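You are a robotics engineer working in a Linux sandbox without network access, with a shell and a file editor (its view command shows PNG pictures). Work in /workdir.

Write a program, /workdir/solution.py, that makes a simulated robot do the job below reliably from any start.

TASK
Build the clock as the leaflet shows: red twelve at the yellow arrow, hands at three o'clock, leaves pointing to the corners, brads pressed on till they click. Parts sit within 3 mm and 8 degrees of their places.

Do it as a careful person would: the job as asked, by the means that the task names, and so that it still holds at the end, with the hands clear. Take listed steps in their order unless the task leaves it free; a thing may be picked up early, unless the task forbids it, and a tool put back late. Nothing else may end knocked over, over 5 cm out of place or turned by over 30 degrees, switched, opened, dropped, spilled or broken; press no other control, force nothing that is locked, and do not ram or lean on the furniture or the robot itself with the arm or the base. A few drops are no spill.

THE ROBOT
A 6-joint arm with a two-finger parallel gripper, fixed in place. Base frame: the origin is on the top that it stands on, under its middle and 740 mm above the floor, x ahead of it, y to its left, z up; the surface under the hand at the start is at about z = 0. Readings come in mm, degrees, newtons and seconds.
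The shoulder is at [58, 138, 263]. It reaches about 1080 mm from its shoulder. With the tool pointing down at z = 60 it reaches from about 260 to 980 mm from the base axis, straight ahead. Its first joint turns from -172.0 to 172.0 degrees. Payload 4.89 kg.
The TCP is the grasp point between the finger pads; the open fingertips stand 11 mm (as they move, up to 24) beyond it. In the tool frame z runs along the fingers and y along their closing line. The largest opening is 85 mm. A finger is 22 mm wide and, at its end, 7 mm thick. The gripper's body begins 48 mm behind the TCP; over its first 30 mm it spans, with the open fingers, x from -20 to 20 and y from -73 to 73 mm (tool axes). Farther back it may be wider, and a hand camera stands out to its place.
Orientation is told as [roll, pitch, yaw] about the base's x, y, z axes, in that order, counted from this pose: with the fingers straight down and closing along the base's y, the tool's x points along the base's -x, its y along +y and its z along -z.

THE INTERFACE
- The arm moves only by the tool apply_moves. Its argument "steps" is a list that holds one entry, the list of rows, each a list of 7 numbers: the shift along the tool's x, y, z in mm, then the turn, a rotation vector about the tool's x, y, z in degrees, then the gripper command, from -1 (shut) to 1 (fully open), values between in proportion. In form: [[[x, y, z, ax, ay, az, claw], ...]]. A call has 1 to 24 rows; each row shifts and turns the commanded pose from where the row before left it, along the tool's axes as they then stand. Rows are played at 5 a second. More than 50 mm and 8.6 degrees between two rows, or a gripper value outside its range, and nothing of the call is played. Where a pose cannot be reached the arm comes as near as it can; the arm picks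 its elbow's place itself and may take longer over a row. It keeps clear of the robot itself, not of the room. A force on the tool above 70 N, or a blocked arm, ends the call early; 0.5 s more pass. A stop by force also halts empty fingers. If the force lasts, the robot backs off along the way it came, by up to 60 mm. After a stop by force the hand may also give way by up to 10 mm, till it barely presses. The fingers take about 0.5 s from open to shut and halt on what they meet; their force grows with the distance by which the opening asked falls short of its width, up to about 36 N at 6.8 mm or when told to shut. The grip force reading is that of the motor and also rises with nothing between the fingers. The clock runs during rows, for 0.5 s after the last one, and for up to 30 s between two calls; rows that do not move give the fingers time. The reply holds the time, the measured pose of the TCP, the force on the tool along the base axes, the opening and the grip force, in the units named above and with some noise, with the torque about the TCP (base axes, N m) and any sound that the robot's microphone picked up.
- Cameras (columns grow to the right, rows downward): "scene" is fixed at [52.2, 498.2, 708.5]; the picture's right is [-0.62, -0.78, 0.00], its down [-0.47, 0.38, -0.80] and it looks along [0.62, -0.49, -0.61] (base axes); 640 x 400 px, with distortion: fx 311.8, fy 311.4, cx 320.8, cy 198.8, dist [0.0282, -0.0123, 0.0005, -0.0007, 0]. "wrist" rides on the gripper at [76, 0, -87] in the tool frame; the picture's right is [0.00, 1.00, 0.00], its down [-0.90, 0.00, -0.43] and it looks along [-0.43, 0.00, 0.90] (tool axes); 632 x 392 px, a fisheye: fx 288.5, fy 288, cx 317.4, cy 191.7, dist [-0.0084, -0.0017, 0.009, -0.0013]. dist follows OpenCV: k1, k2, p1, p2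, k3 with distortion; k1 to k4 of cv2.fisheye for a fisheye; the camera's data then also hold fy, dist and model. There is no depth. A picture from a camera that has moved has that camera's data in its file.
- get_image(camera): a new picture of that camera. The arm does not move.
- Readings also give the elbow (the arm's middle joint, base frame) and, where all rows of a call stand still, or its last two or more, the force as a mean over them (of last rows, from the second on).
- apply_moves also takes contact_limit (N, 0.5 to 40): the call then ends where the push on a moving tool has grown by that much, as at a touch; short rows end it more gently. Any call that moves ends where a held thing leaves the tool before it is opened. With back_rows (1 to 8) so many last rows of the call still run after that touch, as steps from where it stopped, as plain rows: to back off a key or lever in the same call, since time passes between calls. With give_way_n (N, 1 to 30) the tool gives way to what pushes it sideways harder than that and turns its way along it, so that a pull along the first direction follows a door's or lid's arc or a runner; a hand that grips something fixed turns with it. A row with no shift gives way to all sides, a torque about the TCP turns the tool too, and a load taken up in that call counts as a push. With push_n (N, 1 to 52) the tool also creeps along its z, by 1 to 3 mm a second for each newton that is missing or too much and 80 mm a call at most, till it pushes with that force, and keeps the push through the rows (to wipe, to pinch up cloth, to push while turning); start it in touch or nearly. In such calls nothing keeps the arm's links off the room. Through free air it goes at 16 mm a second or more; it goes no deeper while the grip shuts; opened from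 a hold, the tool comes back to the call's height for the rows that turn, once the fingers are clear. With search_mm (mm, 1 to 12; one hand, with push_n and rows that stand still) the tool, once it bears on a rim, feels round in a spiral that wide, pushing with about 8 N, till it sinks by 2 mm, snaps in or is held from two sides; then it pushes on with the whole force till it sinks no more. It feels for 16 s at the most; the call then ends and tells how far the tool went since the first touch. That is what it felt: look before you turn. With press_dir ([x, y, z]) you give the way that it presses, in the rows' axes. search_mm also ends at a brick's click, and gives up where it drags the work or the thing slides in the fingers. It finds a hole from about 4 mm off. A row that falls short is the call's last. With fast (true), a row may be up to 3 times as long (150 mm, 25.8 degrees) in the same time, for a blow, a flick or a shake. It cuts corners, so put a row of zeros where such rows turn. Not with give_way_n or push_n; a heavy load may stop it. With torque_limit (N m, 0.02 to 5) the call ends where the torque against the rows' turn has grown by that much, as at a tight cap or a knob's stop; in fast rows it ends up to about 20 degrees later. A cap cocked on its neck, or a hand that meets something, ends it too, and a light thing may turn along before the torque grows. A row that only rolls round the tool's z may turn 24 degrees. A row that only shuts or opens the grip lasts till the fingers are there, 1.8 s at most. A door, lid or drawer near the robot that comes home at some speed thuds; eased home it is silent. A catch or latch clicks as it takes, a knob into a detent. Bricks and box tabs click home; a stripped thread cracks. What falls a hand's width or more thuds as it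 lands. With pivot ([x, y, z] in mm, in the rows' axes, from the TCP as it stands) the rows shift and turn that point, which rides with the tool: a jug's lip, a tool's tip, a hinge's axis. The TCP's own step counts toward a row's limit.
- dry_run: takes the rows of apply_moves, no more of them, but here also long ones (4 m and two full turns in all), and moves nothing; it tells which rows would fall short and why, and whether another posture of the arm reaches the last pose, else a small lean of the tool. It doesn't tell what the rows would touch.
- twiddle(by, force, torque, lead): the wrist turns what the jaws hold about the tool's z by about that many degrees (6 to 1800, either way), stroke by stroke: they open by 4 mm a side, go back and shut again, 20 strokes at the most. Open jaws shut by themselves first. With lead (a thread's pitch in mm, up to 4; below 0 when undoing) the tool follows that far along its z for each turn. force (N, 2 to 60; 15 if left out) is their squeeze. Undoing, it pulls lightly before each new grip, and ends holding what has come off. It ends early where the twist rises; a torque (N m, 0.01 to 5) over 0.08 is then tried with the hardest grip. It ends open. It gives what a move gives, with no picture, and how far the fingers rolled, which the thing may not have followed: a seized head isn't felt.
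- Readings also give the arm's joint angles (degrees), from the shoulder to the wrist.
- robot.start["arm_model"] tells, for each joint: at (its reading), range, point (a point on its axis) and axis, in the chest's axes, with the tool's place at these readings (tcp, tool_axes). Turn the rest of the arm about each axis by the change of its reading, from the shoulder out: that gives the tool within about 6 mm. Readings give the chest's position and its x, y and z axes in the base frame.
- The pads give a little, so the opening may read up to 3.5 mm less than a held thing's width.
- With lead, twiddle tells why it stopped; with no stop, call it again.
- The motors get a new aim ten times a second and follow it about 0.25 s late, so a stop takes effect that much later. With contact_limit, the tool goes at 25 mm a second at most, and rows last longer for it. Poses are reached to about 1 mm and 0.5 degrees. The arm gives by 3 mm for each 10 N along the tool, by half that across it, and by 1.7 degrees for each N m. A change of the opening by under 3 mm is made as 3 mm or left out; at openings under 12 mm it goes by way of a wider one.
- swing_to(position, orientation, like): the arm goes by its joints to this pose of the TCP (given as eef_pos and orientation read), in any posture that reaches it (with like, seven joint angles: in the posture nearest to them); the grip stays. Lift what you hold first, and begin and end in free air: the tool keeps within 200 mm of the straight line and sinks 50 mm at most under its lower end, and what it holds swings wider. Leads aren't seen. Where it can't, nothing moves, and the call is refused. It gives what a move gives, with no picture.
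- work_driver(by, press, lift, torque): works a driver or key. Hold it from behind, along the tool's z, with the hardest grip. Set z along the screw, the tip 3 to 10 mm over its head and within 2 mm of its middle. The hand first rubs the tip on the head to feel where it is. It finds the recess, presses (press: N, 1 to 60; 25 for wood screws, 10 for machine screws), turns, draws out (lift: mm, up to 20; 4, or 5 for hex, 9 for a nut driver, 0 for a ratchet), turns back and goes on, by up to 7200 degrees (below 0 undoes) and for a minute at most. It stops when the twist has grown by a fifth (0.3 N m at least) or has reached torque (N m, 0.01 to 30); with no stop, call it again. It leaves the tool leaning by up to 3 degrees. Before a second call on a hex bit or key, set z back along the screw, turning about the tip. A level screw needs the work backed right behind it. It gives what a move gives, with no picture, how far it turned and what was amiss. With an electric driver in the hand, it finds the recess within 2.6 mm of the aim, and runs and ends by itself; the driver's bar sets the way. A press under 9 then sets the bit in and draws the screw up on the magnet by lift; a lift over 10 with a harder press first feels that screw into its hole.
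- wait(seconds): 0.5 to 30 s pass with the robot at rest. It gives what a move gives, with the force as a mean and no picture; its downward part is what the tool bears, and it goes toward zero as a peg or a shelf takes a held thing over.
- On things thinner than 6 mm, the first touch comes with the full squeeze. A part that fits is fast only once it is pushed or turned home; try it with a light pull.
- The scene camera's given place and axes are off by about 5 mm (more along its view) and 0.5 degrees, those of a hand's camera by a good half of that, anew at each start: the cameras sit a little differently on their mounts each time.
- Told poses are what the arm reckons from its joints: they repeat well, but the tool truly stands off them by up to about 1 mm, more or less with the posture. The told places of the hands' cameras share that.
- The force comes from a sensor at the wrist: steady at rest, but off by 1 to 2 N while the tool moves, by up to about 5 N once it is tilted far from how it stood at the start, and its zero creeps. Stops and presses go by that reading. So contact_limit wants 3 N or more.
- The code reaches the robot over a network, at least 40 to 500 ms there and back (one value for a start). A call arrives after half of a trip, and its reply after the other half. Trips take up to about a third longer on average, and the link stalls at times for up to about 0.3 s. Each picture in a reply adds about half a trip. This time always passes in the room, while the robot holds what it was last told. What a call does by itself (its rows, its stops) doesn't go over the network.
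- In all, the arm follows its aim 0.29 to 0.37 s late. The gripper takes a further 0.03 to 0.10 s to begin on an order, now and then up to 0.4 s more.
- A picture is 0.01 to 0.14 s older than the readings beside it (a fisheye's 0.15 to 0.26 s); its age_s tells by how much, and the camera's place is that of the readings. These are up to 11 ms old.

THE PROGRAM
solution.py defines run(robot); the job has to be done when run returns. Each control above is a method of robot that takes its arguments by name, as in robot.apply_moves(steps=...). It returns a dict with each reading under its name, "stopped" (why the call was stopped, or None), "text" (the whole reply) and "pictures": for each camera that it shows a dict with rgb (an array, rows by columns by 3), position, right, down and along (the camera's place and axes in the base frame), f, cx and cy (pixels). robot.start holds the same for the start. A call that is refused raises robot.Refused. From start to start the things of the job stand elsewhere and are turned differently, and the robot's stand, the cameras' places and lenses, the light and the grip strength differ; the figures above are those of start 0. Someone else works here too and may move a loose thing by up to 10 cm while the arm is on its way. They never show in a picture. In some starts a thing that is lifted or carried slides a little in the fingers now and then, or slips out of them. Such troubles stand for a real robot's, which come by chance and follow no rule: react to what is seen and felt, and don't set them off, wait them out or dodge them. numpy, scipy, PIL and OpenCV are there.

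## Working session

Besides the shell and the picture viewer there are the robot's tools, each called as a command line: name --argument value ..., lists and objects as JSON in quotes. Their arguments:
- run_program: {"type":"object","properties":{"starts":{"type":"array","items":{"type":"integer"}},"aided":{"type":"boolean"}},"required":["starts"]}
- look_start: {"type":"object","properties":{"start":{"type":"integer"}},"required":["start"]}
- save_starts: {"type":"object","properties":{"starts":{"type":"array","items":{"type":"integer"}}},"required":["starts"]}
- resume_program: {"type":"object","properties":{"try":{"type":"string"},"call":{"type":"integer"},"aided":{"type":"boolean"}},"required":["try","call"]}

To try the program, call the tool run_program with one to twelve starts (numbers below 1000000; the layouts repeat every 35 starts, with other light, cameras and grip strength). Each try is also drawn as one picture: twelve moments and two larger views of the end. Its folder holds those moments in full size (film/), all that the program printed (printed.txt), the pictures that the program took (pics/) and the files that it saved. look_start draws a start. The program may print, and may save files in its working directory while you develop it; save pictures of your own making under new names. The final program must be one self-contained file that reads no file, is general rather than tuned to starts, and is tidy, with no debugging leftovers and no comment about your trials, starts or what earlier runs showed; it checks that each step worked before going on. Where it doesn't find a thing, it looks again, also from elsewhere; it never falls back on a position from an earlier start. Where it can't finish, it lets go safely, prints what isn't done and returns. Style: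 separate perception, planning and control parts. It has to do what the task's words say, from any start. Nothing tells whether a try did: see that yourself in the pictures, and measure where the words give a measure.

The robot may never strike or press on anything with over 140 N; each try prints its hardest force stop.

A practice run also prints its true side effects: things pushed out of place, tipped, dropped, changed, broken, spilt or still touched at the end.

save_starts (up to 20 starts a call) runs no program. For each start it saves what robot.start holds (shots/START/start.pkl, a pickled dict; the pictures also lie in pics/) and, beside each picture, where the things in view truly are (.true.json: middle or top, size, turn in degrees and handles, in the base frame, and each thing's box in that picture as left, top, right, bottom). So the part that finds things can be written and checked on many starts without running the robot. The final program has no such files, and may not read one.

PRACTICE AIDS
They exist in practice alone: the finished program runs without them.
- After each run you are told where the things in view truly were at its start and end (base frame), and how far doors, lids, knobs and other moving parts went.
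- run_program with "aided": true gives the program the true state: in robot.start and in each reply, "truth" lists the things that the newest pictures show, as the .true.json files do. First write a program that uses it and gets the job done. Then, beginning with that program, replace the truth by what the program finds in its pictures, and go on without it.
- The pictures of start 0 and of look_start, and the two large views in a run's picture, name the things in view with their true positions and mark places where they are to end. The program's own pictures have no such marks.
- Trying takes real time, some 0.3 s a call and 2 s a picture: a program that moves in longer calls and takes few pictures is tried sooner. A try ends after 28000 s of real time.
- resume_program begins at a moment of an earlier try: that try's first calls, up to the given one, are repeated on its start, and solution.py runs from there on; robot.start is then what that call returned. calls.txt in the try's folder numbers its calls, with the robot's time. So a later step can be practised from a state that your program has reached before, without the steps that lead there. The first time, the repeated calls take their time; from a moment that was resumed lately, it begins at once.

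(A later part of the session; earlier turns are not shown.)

```bash
cd /workdir && cat src/d_sight.py
```

```text
# ======================================================================================
# Perception: pictures of the hand camera, and fitting shapes to them.
# ======================================================================================

class Camera:
    """What has been learnt about the hand camera: its true seat and how it renders the mat."""

    def __init__(self):
        self.seat = np.eye(4)
        self.mat_chroma = np.zeros(2, np.float32)


class View:
    """One picture, with the tool's pose and opening when it was taken."""

    def __init__(self, camera, picture, tool, opening):
        axes = np.array([picture["right"], picture["down"], picture["along"]], float).T
        self.told = pose(picture["position"], Rotation.from_matrix(axes).as_matrix())
        self.camera, self.tool, self.opening, self.rgb = camera, tool, opening, picture["rgb"]
        self.focal = np.array([picture["f"], picture["fy"]])
        self.centre = np.array([picture["cx"], picture["cy"]])
        self.distortion = np.array(picture["dist"])
        self.fingers = apply(tool, hand_triangles(opening))
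        self.forget()

    def forget(self):
        """Drops what was worked out from the picture."""
        self._layers = {}

    @property
    def pose(self):
        return self.told @ self.camera.seat

    @property
    def eye(self):
        return self.pose[:3, 3]

    def lens(self, points):
        """The pixels of points that are given in the camera's axes."""
        radius = np.hypot(points[..., 0], points[..., 1]) + 1e-9
        off_axis = np.arctan2(radius, points[..., 2])
        bent = off_axis * np.polyval([*self.distortion[::-1], 1], off_axis ** 2)
        return points[..., :2] * (bent / radius)[..., None] * self.focal + self.centre

    def project(self, points):
        return self.lens(apply(invert(self.pose), points))

    def in_frame(self, pixels):
        size = np.array(self.rgb.shape[1::-1])
        return (((pixels > 3) & (pixels < size - 4)).all(axis=-1)
                & (np.linalg.norm(pixels - self.centre, axis=-1) < 0.485 * size[0]))

    def shows(self, points):
        points = np.atleast_2d(points)
        return self.in_frame(self.project(points)) & ~hidden_behind(self.fingers, self.eye, points)

    def layer(self, name):
        """The picture as "contrast", "chroma", "open" (not covered by the hand) or a colour."""
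        if name not in self._layers:
            make = {"contrast": self._contrast, "chroma": self._chroma, "open": self._open}
            self._layers[name] = make[name]() if name in make else self._likeness(*COLOURS[name])
        return self._layers[name]

    def _contrast(self):
        red, green, blue = np.moveaxis(self.rgb.astype(np.float32), 2, 0)
        return np.dstack([blurred((red + green + blue) / 3, 0.5), blurred(red - green, 0.8),
                          blurred((red + green) / 2 - blue, 0.8)])

    def _chroma(self):
        red, green, blue = np.moveaxis(np.log(blurred(self.rgb.astype(np.float32), 0.8) + 6), 2, 0)
        lightness = (red + green + blue) / 3
        usual = np.percentile(lightness[:len(lightness) * 2 // 3:4, ::4], 60)
        return np.dstack([red - green, green - blue, lightness - usual])

    def _open(self):
        rows, columns = np.indices(self.rgb.shape[:2])
        mask = self.in_frame(np.dstack([columns, rows])).astype(np.float32)
        for part in hand_boxes(self.opening):
            outline = self.project(apply(self.tool, box_points(*part, 8)))
            cv2.fillConvexPoly(mask, cv2.convexHull(outline.round().astype(np.int32)), 0)
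        return mask

    def _likeness(self, chroma, along, across, lightness):
        layer, hue = self.layer("chroma"), unit(chroma).astype(np.float32)
        off = layer[..., :2] - self.camera.mat_chroma - np.float32(chroma)
        spread = (off @ hue / along) ** 2 + (off @ (hue[::-1] * np.float32((1, -1))) / across) ** 2
        inside = np.minimum(layer[..., 2] - lightness[0], lightness[1] - layer[..., 2])
        return np.clip(0.5 + inside / 0.4, 0, 1) / (1 + spread ** 3)


def blurred(image, sigma):
    return cv2.GaussianBlur(image, (0, 0), sigma)


def sampled(image, pixels, smooth=cv2.INTER_LINEAR):
    """The image at a 2-d array of pixels."""
    return cv2.remap(image, pixels.astype(np.float32), None, smooth,
                     borderMode=cv2.BORDER_REPLICATE)


def edge_profiles(shape, colours, view, placed, screens, reach):
    """Looks across each visible edge of a shape, placed in the camera's axes, for a contrast.

    Gives the edge points, their pixels, normals and weights, and for each of them the offsets
    and strengths of the contrasts found, or None if nothing of the shape shows."""
    index, contour = shape.visible_edges(invert(placed)[:3, 3])
    pixels = view.lens(apply(placed, shape.points[index]))
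    seen = view.in_frame(pixels) & ~hidden_behind(
        np.concatenate([view.fingers, *screens]), view.eye,
        apply(view.pose @ placed, shape.points[index]))
    if not seen.any():
        return None
    index, contour, pixels = index[seen], contour[seen], pixels[seen]
    points = shape.points[index]
    along, inward = (10 * (view.lens(apply(placed, points + 0.1 * direction[index])) - pixels)
                     for direction in (shape.tangents, shape.inward))
    weights = np.minimum(np.linalg.norm(along, axis=1) * shape.lengths[index] / 3, 1)
    along = unit(along)
    normals = along[:, ::-1] * (1, -1)
    normals *= np.where(np.sum(normals * inward, axis=1) > 0, -1, 1)[:, None]
    offsets = np.arange(-np.ceil(reach) - 2, np.ceil(reach) + 2.1, 0.5)
    lines = pixels[:, None] + offsets[:, None] * normals[:, None]
    profile = sum(sampled(view.layer("contrast"), lines + k * along[:, None], cv2.INTER_CUBIC)
                  for k in (-1, 0, 1)) / 3
    slope = np.linalg.norm(profile[:, 4:-2] - profile[:, 2:-4], axis=2)
    before, here, after = slope[:, :-2], slope[:, 1:-1], slope[:, 2:]
    peak = (here > before) & (here >= after)
    exact = offsets[4:-4] + 0.25 * peak * (before - after) / np.minimum(before - 2 * here + after, -1e-6)
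    strength = peak * (here ** 2 / (here ** 2 + 3.0 ** 2)) ** 2
    for colour in set(colours):
        own = (np.array(colours) == colour)[shape.piece[index]]
        if own.any():
            likeness = sampled(view.layer(colour), lines[own])
            inside, outside = likeness[:, :-8], likeness[:, 8:] * (colour != "wood")
            strength[own] *= np.where(contour[own, None], (0.15 + 0.85 * inside) * (1 - 0.6 * outside),
                                      0.1 + 0.6 * np.maximum(inside, outside))
    return points, pixels, normals, weights, exact, strength


def align(shape, views, place, freedom, widths, colours=(), screens=()):
    """Fits a shape's edges to the pictures; gives the best parameters and a score up to 1.

    place(parameters, view) is the shape's pose in the camera's axes, freedom tells how far
    each parameter may be from zero, and widths (mm) how far from each edge to look, by rounds."""
    freedom = np.asarray(freedom, float)
    free, values, score = np.flatnonzero(freedom), np.zeros(len(freedom)), 0.0
    for width in widths:
        found = []
        for view in views:
            placed = place(values, view)
            spread = np.hypot(0.7, width * view.focal[0] / np.linalg.norm(placed[:3, 3]))
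            profiles = edge_profiles(shape, colours, view, placed, screens, 2.5 * spread)
            if profiles is not None:
                points, pixels, normals, weights, offsets, strength = profiles
                moved = [view.lens(apply(place(values + step, view), points)) - pixels
                         for step in 1e-3 * np.eye(len(values))[free]]
                slopes = 1e3 * np.sum(np.array(moved) * normals, axis=2).T
                found.append((slopes / spread, weights, offsets / spread, strength))
        if not found:
            return values, 0.0
        change = np.zeros(len(free))
        for _ in range(5):
            normal = np.diag(freedom[free] ** -2)
            pull, support = -normal @ values[free], 0.0
            for slopes, weights, offsets, strength in found:
                votes = strength * np.exp(-0.5 * (offsets - (slopes @ change)[:, None]) ** 2)
                total = votes.sum(axis=1)
                trust = weights / (total + 0.2)
                normal = normal + slopes.T @ (slopes * (trust * total)[:, None])
                pull = pull + slopes.T @ (trust * np.sum(votes * offsets, axis=1))
                support += weights @ votes.max(axis=1)
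            change = np.linalg.solve(normal, pull)
        values[free] += change
        score = support / (sum(entry[1].sum() for entry in found) + 2)
    return values, score


def refine(kind, views, guess, freedom, reach=2.5, screens=(), frame=None):
    """The pose of a part near the guess, and its score.

    freedom (mm and degrees) is along and about the axes of the frame, or else about the base's
    axes through the part's middle."""
    frame = pose(apply(guess, kind.middle)) if frame is None else frame
    within = invert(frame) @ guess

    def moved(values):
        return frame @ nudged(np.eye(4), values) @ within

    widths = [w for w in (4, 2.5, 1.6, 1.0, 0.6) if kind.slack < w <= reach] + [kind.slack] * 2
    values, score = align(kind.shape, views, lambda values, view: invert(view.pose) @ moved(values),
                          freedom, widths, kind.colours, screens)
    return moved(values), score


def overlap(kind, views, placed):
    """How well the colours of a part in this pose cover those in the pictures, from 0 to 1."""
    colours = sorted(set(kind.colours) - {"mirror"})
    paint = np.array([1 + (colours + ["mirror"]).index(colour) for colour in kind.colours])[kind.shape.owner]
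    triangles = apply(placed, kind.shape.triangles)
    common, either = np.zeros(len(colours)), np.full(len(colours), 30.0)
    for view in views:
        middle = apply(placed, kind.middle)
        half = int(1.35 * kind.radius * view.focal[0] / np.linalg.norm(middle - view.eye))
        corner = view.project(middle).round() - half
        corners = (16 * (view.project(triangles) - corner)).astype(np.int32)
        canvas = np.zeros((2 * half + 1,) * 2, np.uint8)
        for k in np.argsort(-np.linalg.norm(triangles.mean(axis=1) - view.eye, axis=1)):
            cv2.fillConvexPoly(canvas, corners[k], int(paint[k]), shift=4)
        pixels = corner + np.dstack(np.indices(canvas.shape)[::-1])
        near = ndimage.distance_transform_edt(canvas == 0) < 8 * half / kind.radius
        counted = near * (canvas <= len(colours)) * sampled(view.layer("open"), pixels)
        for k, colour in enumerate(colours):
            drawn, seen = counted * (canvas == k + 1), counted * sampled(view.layer(colour), pixels)
            common[k] += np.minimum(drawn, seen).sum()
            either[k] += np.maximum(drawn, seen).sum()
    weights = np.sqrt(either)
    return weights @ (common / either) / weights.sum()


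def edge_field(contrast, sigma):
    """Edge directions as doubled angles, so that the two ways across an edge count alike."""
    dy, dx = np.gradient(contrast, axis=(0, 1))
    xx, yy, xy = (np.sum(a * b, axis=2) for a, b in ((dx, dx), (dy, dy), (dx, dy)))
    field = np.dstack([xx - yy, 2 * xy]) / (xx + yy + 3.0 ** 2)[..., None]
    return blurred(field, sigma) * sigma * 1.2


def fields_at(view, pixels, colours, sigma):
    """Edge directions and the slopes of the colours, two channels each, on a grid of pixels."""
    fields = [edge_field(sampled(view.layer("contrast"), pixels), sigma)]
    for colour in colours:
        dy, dx = np.gradient(blurred(sampled(view.layer(colour), pixels), 1.3 * sigma))
        fields.append(-3.2 * sigma * np.dstack([dx, dy]))
    return np.dstack(fields) * sampled(view.layer("open"), pixels)[..., None]


def edge_channels(along, inward, contour):
    """What edges that run in these directions give in the channels of fields_at."""
    normals = unit(along[:, 1::-1] * (1, -1))
    normals *= np.where(np.sum(normals * inward[:, :2], axis=1) > 0, -1, 1)[:, None]
    return np.stack([normals[:, 0] ** 2 - normals[:, 1] ** 2, 2 * normals.prod(axis=1),
                     normals[:, 0] * contour, normals[:, 1] * contour])


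def match_table(kind, view, centre, rotations, reach):
    """How well the part, in each rotation, matches a picture when shifted across the sight.

    Gives the table (rotation, row, column) and the matrix that turns a shift into a cell."""
    cell, stride = 0.75 * max(1, kind.radius / 40), 2
    sight = centre - view.eye
    frame = turn_onto(Z, sight)
    shifts = int(reach / cell / stride) + 1
    inner = int(1.15 * kind.radius / cell) + 2
    ticks = np.arange(-inner - shifts * stride, inner + shifts * stride + 1) * cell
    pixels = view.project(centre + np.dstack(np.meshgrid(ticks, ticks)) @ frame[:, :2].T)
    colours = sorted(set(kind.colours))
    fields = fields_at(view, pixels, colours, (1.0 + kind.slack) / 0.75)
    side = 2 * inner + 1
    windows = np.lib.stride_tricks.sliding_window_view(fields, (side, side), axis=(0, 1))
    windows = windows[::stride, ::stride]

    shape = kind.shape
    outlines = [shape.edges_from(-sight @ rotation) for rotation in rotations]
    owner = np.concatenate([np.full(len(index), k) for k, (index, _) in enumerate(outlines)])
    index, contour = (np.concatenate(column) for column in zip(*outlines))
    turned = (frame.T @ rotations)[owner]
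    points, along, inward = (np.einsum("nij,nj->ni", turned, v[index]) for v in (
        shape.points - kind.middle, shape.tangents, shape.inward))
    depth = np.linalg.norm(sight)
    spots = np.clip((points[:, :2] * depth / (depth + points[:, 2:]) / cell).round() + inner,
                    0, side - 1).astype(int)
    weights = np.linalg.norm(along[:, :2], axis=1) * shape.lengths[index] * np.where(contour, 1, 0.5)
    weights /= np.bincount(owner, weights)[owner]
    first = 2 + 2 * np.array([colours.index(c) for c in kind.colours])[shape.piece[index]]
    channels = np.stack([0 * first, 0 * first + 1, first, first + 1])
    values = weights * edge_channels(along, inward, contour)
    used, columns = np.unique((channels * side + spots[:, 1]) * side + spots[:, 0], return_inverse=True)
    templates = sparse.csr_matrix((values.ravel(), (np.tile(owner, 4), columns.ravel())),
                                  (len(rotations), len(used)), np.float32)
    seen = windows[(slice(None), slice(None), *np.unravel_index(used, windows.shape[2:]))]
    table = templates @ np.ascontiguousarray(seen.reshape(-1, len(used)).T)
    return table.reshape(-1, *windows.shape[:2]), frame[:, :2] / (cell * stride)


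def search(kind, views, centre, reach, rotations, floors, count):
    """The likeliest poses of a part within reach of the centre, with its foot between the floors."""
    ticks = np.arange(-reach, reach + 0.1, 1.5)
    depths = -np.min((kind.corners - kind.middle) @ rotations[:, 2].T, axis=0)
    heights = np.arange(floors[0] + depths.min() - 1, floors[1] + depths.max() + 1.1, 2.0)
    centre = np.array([*centre[:2], heights.mean()])
    level = np.stack(np.meshgrid(ticks, ticks, [0]), axis=-1).reshape(-1, 3)
    offsets = level + (heights - centre[2])[:, None, None] * Z
    lookups = []
    for view in views:
        sight = centre - view.eye
        flat = offsets / (1 + offsets @ sight / (sight @ sight))[..., None]
        widest = np.abs(flat @ turn_onto(Z, sight)[:, :2]).max()
        table, to_cell = match_table(kind, view, centre, rotations, widest)
        cells = (flat @ to_cell).round().astype(int) + table.shape[1] // 2
        lookups.append((table.reshape(len(table), -1), cells @ (1, table.shape[1])))
    scores, places = np.full(len(rotations), -9.0), np.zeros((len(rotations), 3))
    for k, height in enumerate(heights):
        total = sum(table[:, cells[k]] for table, cells in lookups)
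        foot = height - depths
        better = (foot > floors[0] - 2) & (foot < floors[1] + 2) & (total.max(axis=1) > scores)
        scores[better] = total.max(axis=1)[better]
        places[better] = centre + offsets[k, total.argmax(axis=1)[better]]
    poses = []
    for k in np.argsort(-scores):
        T = pose(places[k], rotations[k]) @ pose(-kind.middle)
        if all(misturn(kind, T, other) > 28 for other in poses):
            poses.append(T)
            if len(poses) == count:
                break
    return poses


def misturn(kind, A, B):
    """The angle between two poses of a part, as far as it can be seen on the part."""
    if kind.is_round:
        return angle(A[:3, 2], B[:3, 2])
    return np.linalg.norm(turn_between(A, B))


def all_rotations(kind):
    """Rotations that cover every way in which the part can lie, the upright ones first."""
    spins = [np.eye(3)] if kind.is_round else [turn(Z, a) for a in range(0, 360, 18)]
    axes = [Z, -Z, *sphere_directions(220 if kind.is_round else 110)]
    return np.array([turn_onto(Z, axis) @ spin for axis in axes for spin in spins])


class Plan:
    """A level grid on which pictures are laid out as seen from above."""

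    def __init__(self, centre, reach, cell, height):
        ticks = np.arange(-reach, reach + cell / 2, cell)
        x, y = np.meshgrid(centre[0] + ticks, centre[1] + ticks)
        self.cell, self.points = cell, np.dstack([x, y, np.full_like(x, height)])

    def fields(self, view, colours, sigma):
        return fields_at(view, view.project(self.points), colours, sigma)

    def mosaic(self, views, colours, sigma):
        covers = sum(sampled(view.layer("open"), view.project(self.points)) for view in views)
        return sum(self.fields(view, colours, sigma) for view in views) / (covers[..., None] + 0.3)

    def template(self, shape, yaws, middle=(0, 0, 0)):
        """A shape's edges from above, averaged over the yaws, in the channels of fields_at."""
        index, contour = shape.visible_edges(middle + 1e4 * Z)
        half = int(np.linalg.norm((shape.points - middle)[:, :2], axis=1).max() / self.cell) + 1
        template = np.zeros((2 * half + 1, 2 * half + 1, 4), np.float32)
        for yaw in yaws:
            points, along, inward = (v[index] @ turn(Z, yaw).T for v in (
                shape.points - middle, shape.tangents, shape.inward))
            weights = np.linalg.norm(along[:, :2], axis=1) * shape.lengths[index]
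            column, row = (points[:, :2] / self.cell).round().astype(int).T + half
            np.add.at(template, (row, column),
                      (edge_channels(along, inward, contour) * weights / weights.sum()).T)
        return template / len(yaws)

    @staticmethod
    def match(fields, template):
        return sum(cv2.filter2D(fields[..., k], -1, template[..., k], borderType=cv2.BORDER_CONSTANT)
                   for k in range(fields.shape[2]))

    def best_places(self, fields, shape, yaws, count):
        """The level poses in which the shape matches the fields best."""
        places = []
        for yaw in yaws:
            _, score, _, (column, row) = cv2.minMaxLoc(self.match(fields, self.template(shape, [yaw])))
            places.append((score, pose(self.points[row, column], turn(Z, yaw))))
        return [T for _, T in sorted(places, key=lambda place: -place[0])[:count]]

    def peaks(self, scores, spacing, least):
        size = int(spacing / self.cell) * 2 + 1
        top = (scores == cv2.dilate(scores, np.ones((size, size), np.uint8))) & (scores > least)
        return scores[top], self.points[top]


def settle(shape, views, guess, freedom, widths, colours=(), screens=()):
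    """The pose of a piece of the workplace near the guess, and its score."""
    values, score = align(shape, views, lambda values, view: invert(view.pose) @ nudged(guess, values),
                          freedom, widths, colours, screens)
    return nudged(guess, values), score
```

```bash
cd /workdir && cat src/e_scene.py
```

```text
SURE, LIKELY, FAINT = 0.85, 0.6, 0.3    # the quality of a fit


class Part:
    """A part that has been found; seat is the place on the plaque that it has taken, if any."""

    def __init__(self, kind, placed, quality):
        self.kind, self.pose, self.quality, self.seat = kind, placed, quality, None
        self.close_views, self.failed = [], []

    @property
    def middle(self):
        return apply(self.pose, self.kind.middle)

    @property
    def tilt(self):
        return angle(self.pose[:3, 2], Z)

    @property
    def solid(self):
        return apply(self.pose, self.kind.solid)

    def covers(self, point, margin):
        """Whether the part's outline from above, widened by the margin, holds the point."""
        outline = cv2.convexHull(apply(self.pose, self.kind.corners)[:, :2].astype(np.float32))
        inside = cv2.pointPolygonTest(outline, tuple(map(float, point[:2])), True)
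        return inside > -margin and (self.kind is not RING or inside < 18.5 + margin)


class Scene:
    """Where everything stands, as far as the pictures have shown."""

    BORDER = np.array([125, 125])

    def __init__(self):
        self.camera = Camera()
        self.plaque = self.mat = self.leaflet = None
        self.racks, self.parts = [], []

    def furniture(self):
        """Triangles of all that is neither a part nor flat."""
        pieces = [stand_triangles()]
        if self.plaque is not None:
            pieces += [apply(self.plaque, piece) for piece in PLAQUE_SOLID]
        if self.leaflet is not None:
            pieces.append(apply(self.leaflet, LEAFLET.triangles))
        pieces += [apply(T, rack_solid(half)) for T, half in zip(self.racks, RACK_HALVES)]
        return np.concatenate(pieces)

    def screens(self, point, but=None, within=75):
        """Triangles of what may hide things near the point."""
        return [self.furniture()] + [
            part.solid for part in self.parts if part is not but
            and np.linalg.norm(part.middle - point) < within + part.kind.radius]

    def floor_at(self, points):
        """The height of the table, mat, rack or plaque under each point."""
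        points = np.atleast_2d(points)
        floor = np.zeros(len(points))
        for T, half in [(self.mat, MAT_HALF), *zip(self.racks, RACK_HALVES), (self.plaque, PLAQUE_HALF)]:
            floor[(np.abs(apply(invert(T), points)[:, :2]) < half).all(axis=1)] = T[2, 3]
        return floor

    def floors_round(self, point, reach):
        floors = self.floor_at(point + box_points((-reach, -reach, 0), (reach, reach, 0), reach / 3))
        return floors.min(), floors.max()

    def heap_round(self, point, reach, but=None):
        """The height of the highest part within reach of the point, on which another may lie."""
        return max((part.solid[..., 2].max() for part in self.parts
                    if part is not but and part.covers(point, reach)), default=0)

    def on_workplace(self, points):
        return (np.abs(apply(invert(self.mat), points)[:, :2]) < MAT_HALF + self.BORDER).all(axis=1)

    def missing(self):
        """How many parts of each kind are still to be found."""
        counts = {kind: sum(seat.kind is kind for seat in SEATS)
                  - sum(part.kind is kind for part in self.parts) for kind in KINDS}
        return {kind: count for kind, count in counts.items() if count > 0}

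    def move_plaque(self, placed):
        for part in self.parts:
            if part.seat is not None:
                part.pose = placed @ invert(self.plaque) @ part.pose
        self.plaque = placed

    # ---- the workplace ---------------------------------------------------------------

    def find_plaque(self, views):
        """Looks for the plaque all over the table."""
        plan = Plan((450, 0), 600, 2.5, MAT_TOP + PLAQUE_THICKNESS)
        guesses = plan.best_places(plan.mosaic(views, [], 1.5), PLAQUE, range(0, 360, 4), 4)
        fits = [settle(PLAQUE, views, guess @ pose(rotation=turn(Z, half_turn)),
                       [9, 9, 5, 0, 0, 3], (8, 5, 3, 2))
                for guess in guesses for half_turn in (0, 180)]
        fits = [(T, score) for T, score in fits if score > 0.35 and arrow_shows(views, T)]
        if fits:
            self.move_plaque(max(fits, key=lambda fit: fit[1])[0])
        return bool(fits)

    def find_mat(self, views):
        """Takes the mat's colour from round the plaque, then finds the mat and the leaflet."""
        margin = box_points((-170, -130, -PLAQUE_THICKNESS), (170, 130, -PLAQUE_THICKNESS), 8)
        margin = apply(self.plaque, margin[(np.abs(margin[:, :2]) > (150, 115)).any(axis=1)])
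        chroma = np.concatenate([sampled(view.layer("chroma"), view.project(margin)[None])[0][
            view.shows(margin), :2] for view in views])
        crowd = (np.linalg.norm(chroma[:, None] - chroma[::4], axis=2) < 0.03).sum(axis=0)
        near = np.linalg.norm(chroma - chroma[::4][crowd.argmax()], axis=1) < 0.04
        self.camera.mat_chroma = np.median(chroma[near], axis=0)
        plan = Plan(self.plaque[:2, 3], 620, 4, MAT_TOP)
        guess = plan.best_places(plan.mosaic(views, ["mat"], 1.5), MAT, range(0, 180, 2), 1)[0]
        if guess[:3, 1] @ guess[:3, 3] < 0:
            guess = guess @ pose(rotation=turn(Z, 180))
        self.mat, score = settle(MAT, views, guess, [9, 9, 0, 0, 0, 3], (10, 6, 4, 2), ["mat"],
                                 [self.furniture()])
        fits = [settle(LEAFLET, views, self.mat @ pose((x, MAT_HALF[1] + 10, -MAT_TOP)),
                       [15, 15, 0, 0, 0, 2], (15, 10, 6, 3), ["white"], [self.furniture()])
                for x in range(-200, 201, 40)]
        self.leaflet, leaflet_score = max(fits, key=lambda fit: fit[1])
        return score > 0.2 and leaflet_score > 0.2

    def calibrate(self, views):
        """Fits the plaque's pose and the camera's seat on the hand together."""
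        def place(values, view):
            return invert(view.told @ nudged(np.eye(4), values[6:])) @ nudged(self.plaque, values)

        values, score = align(PLAQUE, views, place, [8, 8, 8, 0.05, 0.05, 2, 4, 4, 4, 0.5, 0.5, 0.5],
                              (7, 5, 4, 2.5, 1.5, 1, 0.5, 0.3, 0.3))
        self.camera.seat, self.plaque = nudged(np.eye(4), values[6:]), nudged(self.plaque, values)
        return score > 0.4

    def find_racks(self, views):
        """Refines the mat and the leaflet in closer pictures, and finds the racks on the mat."""
        self.racks, screens = [], [self.furniture()]
        self.mat = settle(MAT, views, self.mat, [9, 9, 0, 0, 0, 1], (6, 4, 2, 1, 0.5), ["mat"],
                          screens)[0]
        self.leaflet = settle(LEAFLET, views, self.leaflet, [8, 8, 0, 0, 0, 1], (6, 4, 2, 1),
                              ["white"], [stand_triangles()])[0]
        plan = Plan(self.mat[:2, 3], 460, 2, MAT_TOP + RACK_HEIGHT)
        fields = plan.mosaic(views, ["wood"], 1.5) * np.float32((0.3, 0.3, 1, 1))
        taken = [(self.plaque, PLAQUE_HALF)]
        fields *= (np.abs(apply(invert(self.mat), plan.points)[..., :2]) < MAT_HALF).all(axis=2)[..., None]
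        for shape, half in zip(RACKS, RACK_HALVES):
            for T, size in taken:
                fields[(np.abs(apply(invert(T), plan.points)[..., :2]) < np.add(size, 10)).all(axis=2)] = 0
            guess = plan.best_places(fields, shape, range(0, 180, 3), 1)[0]
            self.racks.append(settle(shape, views, guess, [9, 9, 0, 0, 0, 3], (4, 2, 1, 0.5),
                                     ["wood"], screens)[0])
            taken.append((self.racks[-1], half))

    # ---- the parts -------------------------------------------------------------------

    def hints(self, kinds, views):
        """For each kind, places where the pictures suggest such a part, the most striking first."""
        found, templates, furniture = {kind: [] for kind in kinds}, {}, self.furniture()
        colours = sorted({kind.colours[0] for kind in kinds})
        for view in views:
            reach = min(view.eye[2] - 14, 300)
            plan = Plan(view.eye + reach * view.pose[:3, :3] @ unit((0, -0.25, 1)), reach, 1.25, 14)
            fields = plan.fields(view, colours, 1.3)
            view.forget()
            for kind in kinds:
                if kind not in templates:
                    templates[kind] = hint_template(plan, kind)
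                first = 2 + 2 * colours.index(kind.colours[0])
                scores, points = plan.peaks(
                    plan.match(fields[..., [0, 1, first, first + 1]], templates[kind]), 10, 0.04)
                if len(points):
                    points = self.landing(view.eye, points)
                    good = (self.on_workplace(points) & (angle(points - view.eye, -Z) < 50)
                            & ~hidden_behind(furniture, view.eye, points + 3 * Z))
                    if not kind.has_stem:
                        scores = np.where(points[:, 2] > MAT_TOP + 12, 0.5, 1) * scores
                    found[kind] += zip(scores[good], points[good])
        places = {kind: [] for kind in kinds}
        for kind in kinds:
            for _, point in sorted(found[kind], key=lambda peak: -peak[0]):
                if all(np.linalg.norm(point - other) > 12 for other in places[kind]):
                    places[kind].append(point)
        return places

    def landing(self, eye, points):
        """Where the lines of sight through the points first come a part's height above a floor."""
        result = points.copy()
        for floor in (0, MAT_TOP, MAT_TOP + RACK_HEIGHT, self.plaque[2, 3]):
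            there = eye + (points - eye) * ((floor + 9 - eye[2]) / (points[:, 2:] - eye[2]))
            landed = self.floor_at(there) > floor - 1
            result[landed] = there[landed]
        return result

    def fit(self, kind, views, centre, reach, but=None):
        """The part that best explains the pictures within reach of the centre, or None."""
        screens = self.screens(centre, but)
        views = [view for view in views if view.shows(centre)[0]
                 and not hidden_behind(screens[0], view.eye, centre[None] + 4 * Z)[0]]
        if not views:
            return None
        views = sorted(views, key=lambda view: np.linalg.norm(view.eye - centre))[:3]
        low, high = self.floors_round(centre, kind.radius + reach / 2)
        floors = (min(low, high - STEM) if high > MAT_TOP + 1 else low,
                  max(high, self.heap_round(centre, kind.radius / 2, but)))
        rotations = all_rotations(kind)
        tilts = angle(rotations[:, :, 2], Z)
        parts = [self.judge(kind, views, guess, screens)
                 for group, count in ((tilts < 1, 2), (tilts > 179, 1), (tilts < 181, 4))
                 for guess in search(kind, views, centre, reach, rotations[group], floors, count)]
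        return max(parts, key=lambda part: part.quality)

    def judge(self, kind, views, guess, screens):
        """The part near the guess: level if that fits as well, and rated by pictures and footing."""
        placed, score = refine(kind, views, guess, [3, 3, 3, 12, 12, 12], 2.5, screens)
        middle, tilt = apply(placed, kind.middle), angle(placed[:3, 2], Z)
        if tilt < 14 or angle(guess[:3, 2], Z) < 1:
            level = pose(middle, turn_onto(placed[:3, 2], Z) @ placed[:3, :3]) @ pose(-kind.middle)
            level, level_score = refine(kind, views, level, [2, 2, 2, 0, 0, 0 if kind.is_round else 8],
                                        1.6, screens)
            low, high = self.floors_round(middle, 0.7 * kind.radius)
            if level_score > score * (0.8 if low == high or kind.has_stem else 0.96):
                placed, score = level, level_score + 0.06
        doubt = np.clip(0.03 * (abs(self.gap_under(kind, placed)) - 3), 0, 0.25)
        # Wood on the wooden table shows by its edges alone.
        colour = 2.5 * score - 1.2 if kind is BOBBIN else overlap(kind, views, placed)
        if kind is RING:
            placed, marked = turned_to_twelve(views, placed)
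            doubt += 0.2 * (not marked)
        return Part(kind, placed, score + colour - doubt)

    def gap_under(self, kind, placed):
        """How far a part in this pose hovers above the floor; a stem may stand in a hole."""
        corners = apply(placed, kind.corners)
        floors = self.floor_at(corners)
        in_hole = (kind.corners[:, 2] < -1) & (floors > MAT_TOP + 1)
        return np.min((corners[:, 2] - floors)[~in_hole])

    def measure(self, part, view):
        """Refines a loose part's pose from a close picture; False if it doesn't lie as was thought."""
        screens, kind = self.screens(part.middle, part), part.kind
        seen = self.judge(kind, [view], part.pose, screens)
        if seen.quality > LIKELY and part.close_views:
            seen = self.judge(kind, part.close_views + [view], part.pose, screens)
        note("measure", seen.quality, seen.middle - part.middle, misturn(kind, seen.pose, part.pose))
        if seen.quality < LIKELY or misturn(kind, seen.pose, part.pose) > 6:
            return False
        if seen.tilt < 0.1:
            gap = self.gap_under(kind, part.pose)
            guess = pose(part.pose[:3, 3] - gap * Z * (abs(gap) < 2), seen.pose[:3, :3])
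            seen.pose = refine(kind, [view], guess, [2, 2, 0, 0, 0, 0 if kind.is_round else 6],
                               2.5, screens)[0]
        part.pose = seen.pose
        return True

    def in_hand(self, kind, view, grasp, width):
        """The grasp as the picture shows it, or None if the part is not where the jaws took it."""
        frame = view.tool @ pose((fingertip(width) - 5) * Z)
        guess, spin = view.tool @ invert(grasp), 0 if kind.is_round else 6
        lean = 3 * (kind.has_stem and not stem_hidden(kind, grasp[None])[0])
        aside = 1 if lean else 0.1
        placed, score = refine(kind, [view], guess, [1, aside, 0, lean, lean, spin], 1.6, (), frame)
        for start in (0, 3, 6):
            slid, slid_score = refine(kind, [view], shifted(guess, -start * Z),
                                      [2, aside, 2, lean, 8, spin], 2.5, (), frame)
            if slid_score > 1.15 * score + 0.01:
                placed, score = slid, slid_score / 1.15
        note("in hand", score, overlap(kind, [view], placed), (placed - guess)[:3, 3] @ view.tool[:3, :3], turn_between(view.tool, placed @ grasp))
        return invert(placed) @ view.tool if score > 0.15 else None

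    def on_seat(self, part, seat, views):
        """The part as it sits on the axis of a seat, at whatever height and however turned."""
        kind, home = part.kind, self.plaque @ seat.pose
        screens = self.screens(home[:3, 3], part)
        upright = turn_onto(part.pose[:3, 2], Z) @ part.pose[:3, :3]
        fits = []
        for height in np.arange(0, seat.entry + 3, 3):
            guess = pose(home[:3, 3] + height * Z, upright)
            fits.append(refine(kind, views, guess, [0.4, 0.4, 2, 0, 0, 0 if kind.is_round else 8],
                               1.6, screens, pose(guess[:3, 3])))
        placed, score = max(fits, key=lambda fit: fit[1] + overlap(kind, views, fit[0]))
        if kind is RING:
            placed, score = refine(kind, views, placed, [2, 2, 2, 3, 3, 0], 4, screens)
            placed = turned_to_twelve(views, placed)[0]
        note("on seat", score, overlap(kind, views, placed), (placed - home)[:3, 3], turn_between(home, placed))
        return Part(kind, placed, score + overlap(kind, views, placed))

    def sits(self, part, seat):
        """Whether the part's pose is that of the seat, as nearly as the pictures can tell."""
        home = self.plaque @ seat.pose
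        amiss = angle(part.pose[:3, 2], Z) if seat.any_turn else np.linalg.norm(turn_between(home, part.pose))
        height = (part.pose - home)[2, 3]
        return (np.linalg.norm((part.pose - home)[:2, 3]) < 2.2 and amiss < 4
                and -3 < height < (1.6 if part.kind is RING else 2.4))

    def follow_plaque(self, views, screens=()):
        """Brings the plaque's pose up to date; False if it isn't about where it was."""
        screens = [*screens, *(part.solid for part in self.parts if part.seat is not None)]
        placed, score = settle(PLAQUE, views, self.plaque, [3, 3, 0.3, 0, 0, 1],
                               (4, 2.5, 1.5, 1, 0.5, 0.3), (), screens)
        note("plaque", score, (placed - self.plaque)[:3, 3])
        if score > 0.3:
            self.move_plaque(placed)
        return score > 0.3

    def find_parts(self, wanted, views):
        """Adds at most so many parts of each kind to the known ones; gives the doubtful fits."""
        doubtful = []
        for kind, hints in self.hints(list(wanted), views).items():
            fits, tries = [], wanted[kind] + (16 if kind in (BOBBIN, BRAD) else 5)
            for hint in hints:
                sure = best_apart([fit for fit in fits if fit.quality > SURE], self.parts)
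                if not tries or len(sure) >= wanted[kind]:
                    break
                if not claimed(hint, self.parts + sure):
                    tries -= 1
                    fits += filter(None, [self.fit(kind, views, hint, 11)])
            fits = best_apart(fits, self.parts)
            self.parts += [fit for fit in fits[:wanted[kind]] if fit.quality > SURE]
            doubtful += [fit for fit in fits[:wanted[kind] + 2] if FAINT < fit.quality <= SURE]
        for view in views:
            view.forget()
        return sorted(doubtful, key=lambda fit: -fit.quality)


def claimed(point, parts):
    """Whether the point lies in or under one of the parts."""
    return any(part.covers(point, 1) and part.middle[2] > point[2] - 14 for part in parts)


def best_apart(fits, known):
    """The fits, best first, without those that lie in a better one or in a known part."""
    chosen = []
    for fit in sorted(fits, key=lambda fit: -fit.quality):
        if not claimed(fit.middle, known + chosen):
            chosen.append(fit)
    return chosen


def hint_template(plan, kind):
    """A part from above, turned every way; only parts of dull colours are sought by their edges."""
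    if kind.is_round:
        template = plan.template(kind.shape, range(0, 360, 10), kind.middle)
    else:
        template = plan.template(Shape([rod(12 if kind is SPRIG else 7, 0, 1)]), range(0, 360, 10))
    template[..., :2] *= 1.0 if kind in (BOBBIN, BRAD) else 0.15
    return template


def arrow_shows(views, plaque):
    """Whether there is something yellow where the plaque in this pose has its arrow."""
    arrow = apply(plaque, [ARROW])
    return any(sampled(view.layer("chroma"), view.project(arrow)[None])[0, 0, 1] > 0.5
               for view in views if view.shows(arrow)[0])


def turned_to_twelve(views, ring):
    """The ring's pose with its y toward the red twelve if that shows, and whether it does."""
    around = np.radians(np.arange(360.0))
    band = apply(ring, np.arange(46, 60, 0.5)[:, None, None] * np.stack(
        [np.cos(around), np.sin(around), 0 * around], axis=1) + 8 * Z)
    redness, looks = np.zeros(360), np.full(360, 1e-3)
    for view in views:
        pixels = view.project(band)
        shown = sampled(view.layer("open"), pixels).min(axis=0) > 0.9
        if shown.any():
            red = sampled(view.layer("chroma"), pixels)[..., 0].mean(axis=0)
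            redness += shown * (red - np.median(red[shown]))
            looks += shown
    redness = ndimage.gaussian_filter1d(redness / looks, 4, mode="wrap")
    twelve = redness.argmax()
    if redness[twelve] < 0.1 or np.take(looks, range(twelve - 10, twelve + 11), mode="wrap").min() < 1:
        return ring, False
    return ring @ pose(rotation=turn(Z, twelve - 90)), True
```

```bash
cd /workdir && cat src/g_kinematics.py src/h_space.py
```

```text
class Kinematics:
    """Forward and inverse kinematics for many poses at once, from the robot's own arm model."""

    MARGIN = np.array([5, 5, 2.5, 5, 5, 7])

    def __init__(self, start):
        model = start["arm_model"]
        chest = pose(start["chest position"], np.array(start["chest axes"]).T)
        self.used = np.flatnonzero(np.linalg.norm(model["axis"], axis=1) > 0.5)
        self.axes = unit(np.array(model["axis"])[self.used]) @ chest[:3, :3].T
        self.points = apply(chest, np.array(model["point"])[self.used])
        self.home = np.array(model["at"])[self.used]
        self.limits = np.array(model["range"])[self.used]
        self.tool = chest @ pose(model["tcp"], np.array(model["tool_axes"]).T)

    def forward(self, joints):
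        """Tool poses, and a point on and the direction of each joint's axis."""
        T = np.tile(np.eye(4), (len(joints), 1, 1))
        points, axes = [], []
        for axis, point, change in zip(self.axes, self.points, (joints - self.home).T):
            points.append(T[:, :3, :3] @ point + T[:, :3, 3])
            axes.append(T[:, :3, :3] @ axis)
            step = np.tile(np.eye(4), (len(joints), 1, 1))
            step[:, :3, :3] = Rotation.from_rotvec(np.radians(change)[:, None] * axis).as_matrix()
            step[:, :3, 3] = point - step[:, :3, :3] @ point
            T = T @ step
        return T @ self.tool, np.stack(points, axis=1), np.stack(axes, axis=1)

    def inverse(self, tools):
        """Joint angles for tool poses, in the posture of the start, and which are in reach."""
        joints = np.tile(self.home, (len(tools), 1))
        offset, at_home = (tools[:, :3, 3] - self.points[0]).T, self.tool[:3, 3] - self.points[0]
        swing = heading(offset) - heading(at_home)
        joints[:, 0] += swing
        joints[:, -1] += wrap(swing - yaw_of(tools) + yaw_of(self.tool))
        low, high = self.limits[:, 0] + self.MARGIN, self.limits[:, 1] - self.MARGIN
        lever = 250.0
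        for _ in range(24):
            now, points, axes = self.forward(joints)
            twist = Rotation.from_matrix(tools[:, :3, :3] @ now[:, :3, :3].transpose(0, 2, 1))
            error = np.hstack([tools[:, :3, 3] - now[:, :3, 3], lever * twist.as_rotvec()])
            if np.abs(error).max() < 0.2:
                break
            J = np.concatenate([np.cross(axes, now[:, None, :3, 3] - points), lever * axes], axis=2)
            step = np.degrees(np.linalg.solve(J @ J.transpose(0, 2, 1) + 60 * np.eye(6),
                                              J @ error[..., None])[..., 0])
            joints += step / np.maximum(1, np.abs(step).max(axis=1, keepdims=True) / 20)
            joints[:, :-1] = np.clip(joints[:, :-1], low[:-1], high[:-1])
        joints[:, -1] = wrap(joints[:, -1])
        in_range = (joints[:, -1] > low[-1]) & (joints[:, -1] < high[-1])
        return joints, in_range & (np.abs(error).max(axis=1) < 1)


def yaw_of(tools):
    """The turn of tool poses about their own axis, counted from the upright pose."""
    R = tools[..., :3, :3] @ TOOL_DOWN
    return np.degrees(np.arctan2(R[..., 1, 0] - R[..., 0, 1], R[..., 0, 0] + R[..., 1, 1]))


def tool_pose(position, yaw, direction=-Z):
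    """A tool that points in a direction and is turned by yaw about it."""
    return pose(position, turn_onto(-Z, direction) @ turn(Z, yaw) @ TOOL_DOWN)
# ======================================================================================
# Planning: free space, routes and viewpoints.
# ======================================================================================

class HeightMap:
    """The workplace as a map of heights, to test tool poses against."""

    ORIGIN, SIZE = np.array([-400.0, -1000.0]), (2000, 1700)
    COARSE = 5
    TALL = 2000.0

    def __init__(self):
        self.heights = np.zeros(self.SIZE, np.float32)
        self._widened = {}

    def add(self, triangles):
        """Raises the map to the highest corner of each triangle."""
        corners = (triangles[..., :2] - self.ORIGIN).round().astype(np.int32)
        low = np.clip(corners.min(axis=(0, 1)), 0, None)
        high = np.maximum(corners.max(axis=(0, 1)) + 1, low)
        region = self.heights[low[1]:high[1], low[0]:high[0]]
        if region.size:
            layer, tops = np.zeros_like(region), triangles[..., 2].max(axis=1)
            for k in np.argsort(tops):
                cv2.fillConvexPoly(layer, corners[k] - low, float(tops[k]))
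            np.maximum(region, layer, out=region)
        self._widened.clear()

    def at(self, points, margin=0):
        """The greatest height within the margin of each point."""
        cell = 1 if margin < 8 else self.COARSE
        if margin not in self._widened:
            heights = self.heights
            if cell > 1:
                heights = cv2.dilate(heights, np.ones((cell, cell), np.uint8))
                heights = np.ascontiguousarray(heights[cell // 2::cell, cell // 2::cell])
            size = 2 * round(margin / cell) + 1
            self._widened[margin] = cv2.dilate(
                heights, cv2.getStructuringElement(cv2.MORPH_ELLIPSE, (size, size)))
        heights = self._widened[margin]
        index = ((points[..., :2] - self.ORIGIN + 0.5) / cell).astype(int)
        return heights[np.clip(index[..., 1], 0, heights.shape[0] - 1),
                       np.clip(index[..., 0], 0, heights.shape[1] - 1)]

    def clearance(self, tools, points, margin):
        """For each tool pose, how high the lowest of these points on the tool stays."""
        batches = (placed_by(batch, points) for batch in np.array_split(tools, len(tools) // 1000 + 1))
        return np.concatenate([(placed[..., 2] - self.at(placed, margin)).min(axis=1)
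                               for placed in batches])


def pad_points(opening, gap=0.0):
    """Points on the fingertips, all the way from this opening to one that is a gap wider a side."""
    half, tip = opening / 2, fingertip(opening)
    pads = both_sides((-11, half, tip - 38), (11, half + 7 + gap, tip))
    points = np.concatenate([box_points(*pad, 3.2) for pad in pads])
    return points[(np.abs(points[:, 0]) > 10.9) | (points[:, 2] > tip - 0.1)]


def hand_points(opening):
    return np.concatenate([box_points(*part, 16) for part in finger_links(opening) + HAND_BODY])


def placed_by(tools, points):
    return points @ tools[:, :3, :3].transpose(0, 2, 1) + tools[:, None, :3, 3]


def nearest_to_segment(points, start, end):
    """For each row, the least distance of its points from its segment."""
    along, points = (end - start)[:, None], points - start[:, None]
    share = np.clip(np.sum(points * along, axis=2) / np.sum(along * along, axis=2), 0, 1)
    return np.linalg.norm(points - share[..., None] * along, axis=2).min(axis=1)


def map_of(scene, but=None):
    """The heights of the workplace; walls are taken to stand close behind and beside the mat."""
    space = HeightMap()
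    space.add(stand_triangles())
    if scene.mat is not None:
        x, y = MAT_HALF
        space.add(apply(scene.mat, sheet(rectangle(MAT_HALF))))
        for low, high in (((-2000, y + 230), (2000, 2000)), ((-2000, -y), (-x - 200, 2000))):
            space.add(apply(scene.mat, box((*low, 0), (*high, HeightMap.TALL))))
        (width, length), lean = LEAFLET_HALF, np.radians(LEAFLET_LEAN)
        for up in np.arange(0, 2 * length, 8.0):
            space.add(apply(scene.leaflet, box(
                (-width - 2, up * np.sin(lean) - 2, 0),
                (width + 2, 2 * length * np.sin(lean) + 30, 6 + (up + 8) * np.cos(lean)))))
    if scene.plaque is not None:
        space.add(apply(scene.plaque, np.concatenate(PLAQUE_SOLID)))
    for T, half in zip(scene.racks, RACK_HALVES):
        space.add(apply(T, rack_solid(half)))
    for part in scene.parts:
        if part is not but:
            space.add(part.solid)
    return space


class Planner:
    """Chooses tool poses that the arm reaches without touching anything, and ways to them."""

    LINK_RADIUS = 62
    UNSEEN = 48.0    # how high a part may reach that lies where none is known

    def __init__(self, kinematics):
        self.kinematics = kinematics

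    def in_reach(self, tools, opening):
        """Which poses the arm takes without coming near itself; its joints and their places."""
        joints, good = self.kinematics.inverse(tools)
        _, points, axes = self.kinematics.forward(joints)
        hand = placed_by(tools, hand_points(opening))
        wrist = np.stack([tools[:, :3, 3] - length * tools[:, :3, 2]
                          for length in (170, 205, 245, 280)] + [points[:, 4]], axis=1)
        elbow = points[:, 2] + 131 * axes[:, 1]
        for start, end in ((points[:, 0], points[:, 1]), (points[:, 1], elbow)):
            good &= (nearest_to_segment(hand, start, end) > 92)
            good &= (nearest_to_segment(wrist, start, end) > 142)
        near_plate = np.linalg.norm(np.maximum(np.abs(hand - STAND_PLATE.mean(axis=0))
                                               - np.ptp(STAND_PLATE, axis=0) / 2, 0), axis=2)
        return good & (near_plate.min(axis=1) > 16), joints, points

    def arm_clear(self, tools, space, opening):
        """Which poses are in reach with the hand's body and the arm's links clear; the joints."""
        good = space.clearance(tools, hand_points(opening), 10) > 4
        joints = np.tile(self.kinematics.home, (len(tools), 1))
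        if good.any():
            reached, joints[good], points = self.in_reach(tools[good], opening)
            elbow, wrist = points[:, 2], points[:, 3]
            behind = [tools[good, :3, 3] - length * tools[good, :3, 2] for length in (190, 245)]
            links = np.stack([wrist + share * (elbow - wrist) for share in (0, 0.2, 0.4)]
                             + [points[:, 4]] + behind, axis=1)
            room = links[..., 2] - space.at(links, self.LINK_RADIUS)
            good[good] = reached & (room.min(axis=1) > self.LINK_RADIUS)
        return good, joints

    def pose_clear(self, tools, space, opening, gap, load=np.zeros((0, 3))):
        """As arm_clear, with the fingertips and their load at least the gap above everything."""
        good, joints = self.arm_clear(tools, space, opening)
        return good & (space.clearance(tools, np.vstack([pad_points(opening), load]), 5) > gap), joints

    def sweep(self, start, goal):
        """Poses from start to goal, turning the way round that the last joint allows."""
        joints = self.kinematics.inverse(np.array([start, goal]))[0]
        swing = joints[1] - joints[0]
        spin = swing[0] - swing[-1]
        spin += wrap(yaw_of(goal) - yaw_of(start) - spin)
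        lean = angle(start[:3, 2], goal[:3, 2])
        count = int(max(distance(start, goal) / 36, np.hypot(spin, lean) / 6.5)) + 1
        return np.array([tool_pose(start[:3, 3] + share * (goal[:3, 3] - start[:3, 3]),
                                   yaw_of(start) + share * spin,
                                   start[:3, 2] + share * (goal[:3, 2] - start[:3, 2]))
                         for share in np.linspace(0, 1, count + 1)[1:]])

    def route(self, start, goal, space, opening, gap, load=np.zeros((0, 3))):
        """The lowest free way between two poses: straight, over the top, or by way of the middle."""
        def lifted(T, height):
            return shifted(T, max(0, height - T[2, 3]) * Z)

        def middle(T):
            base = self.kinematics.points[0] * (1, 1, 0)
            position = base + 400 * unit((T[:3, 3] - base) * (1, 1, 0)) + T[2, 3] * Z
            return tool_pose(position, yaw_of(T))

        ways = [[]]
        for heights in ((75, 95, 115, 140), (175, 215, 335)):
            ends = [(lifted(start, height), lifted(goal, height)) for height in heights]
            ways += [[up, down] for up, down in ends]
            for up, down in ends[1:]:
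                ways += [[up, middle(up), down], [up, middle(down), down],
                         [up, middle(up), middle(down), down], [middle(up), middle(down)],
                         [middle(up), down], [up, middle(down)]]
        tips = np.vstack([pad_points(opening), load])
        least = min(gap, space.clearance(np.array([start, goal]), tips, 5).min() - 1)
        for stations in ways:
            stations = [start] + stations + [goal]
            way = np.concatenate([self.sweep(a, b) for a, b in zip(stations, stations[1:])])
            fine = np.array([blend(a, b, share) for a, b in zip([start, *way], way)
                             for share in (0.25, 0.5, 0.75, 1)])
            aside = np.minimum(*(np.linalg.norm((fine - end)[:, :2, 3], axis=1) for end in (start, goal)))
            low = placed_by(fine, tips)[..., 2].min(axis=1) < self.UNSEEN
            if ((space.clearance(fine, tips, 5) < np.where(aside > 15, gap, least))
                    | (low & (aside > 15))).any():
                continue
            good, joints = self.arm_clear(way, space, opening)
            rising = [np.linalg.norm((T - start)[:2, 3]) + np.linalg.norm(turn_between(T, start)) < 8
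                      for T in way]
            if any(rising):
                good[rising], joints[rising], _ = self.in_reach(way[rising], opening)
            if good.all() and np.abs(np.diff(joints, axis=0))[1:].max(initial=0) < 40:
                return way
        return None

    def viewpoint(self, target, reach, space, opening, gap, now, wish=None, unlike=()):
        """A tool pose from which the hand camera sees the target from about that far.

        wish is the line of sight that is preferred; those in unlike are to be avoided."""
        candidates, costs, sights = [], [], []
        for yaw in np.arange(-180, 180, 15.0):
            forward, left = turn(Z, yaw) @ X, turn(Z, yaw) @ Y
            for pitch, roll in ((0, 0), (12, 0), (25, 0), (40, 0), (-14, 0), (-28, 0), (-42, 0),
                                (0, 20), (0, -20), (-20, 20), (-20, -20), (20, 20), (20, -20)):
                direction = -Z + np.tan(np.radians(pitch)) * forward + np.tan(np.radians(roll)) * left
                T = tool_pose((0, 0, 0), yaw, direction)
                for slant, longer in ((28, 1), (10, 1), (22, 1.25), (0, 1.25), (10, 1.6)):
                    sight = T[:3, :3] @ turn(Y, -slant) @ Z
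                    position = target - longer * reach * sight - T[:3, :3] @ CAMERA_PLACE
                    candidates.append(shifted(T, position))
                    sights.append(sight)
                    costs.append(np.hypot(pitch, roll) / 30 + 4 * (longer - 1) + (28 - slant) / 60)
        candidates, costs, sights = np.array(candidates), np.array(costs), np.array(sights)
        costs += np.abs(wrap(yaw_of(candidates) - yaw_of(now))) / 250
        costs += np.clip(angle(sights, -Z) - 45, 0, None) / 8
        if wish is not None:
            costs += angle(sights, wish) / 12
        for other in unlike:
            costs += np.clip(42 - angle(sights, other), 0, None) / 8
        for back in (25, 45, 70):
            blocker = target - back * sights
            costs += 3 * (space.at(blocker) > blocker[:, 2] + 2)
        order = np.argsort(costs)
        for batch in np.array_split(order, 12):
            good = self.pose_clear(candidates[batch], space, opening, gap)[0]
            yield from candidates[batch[good]]
```

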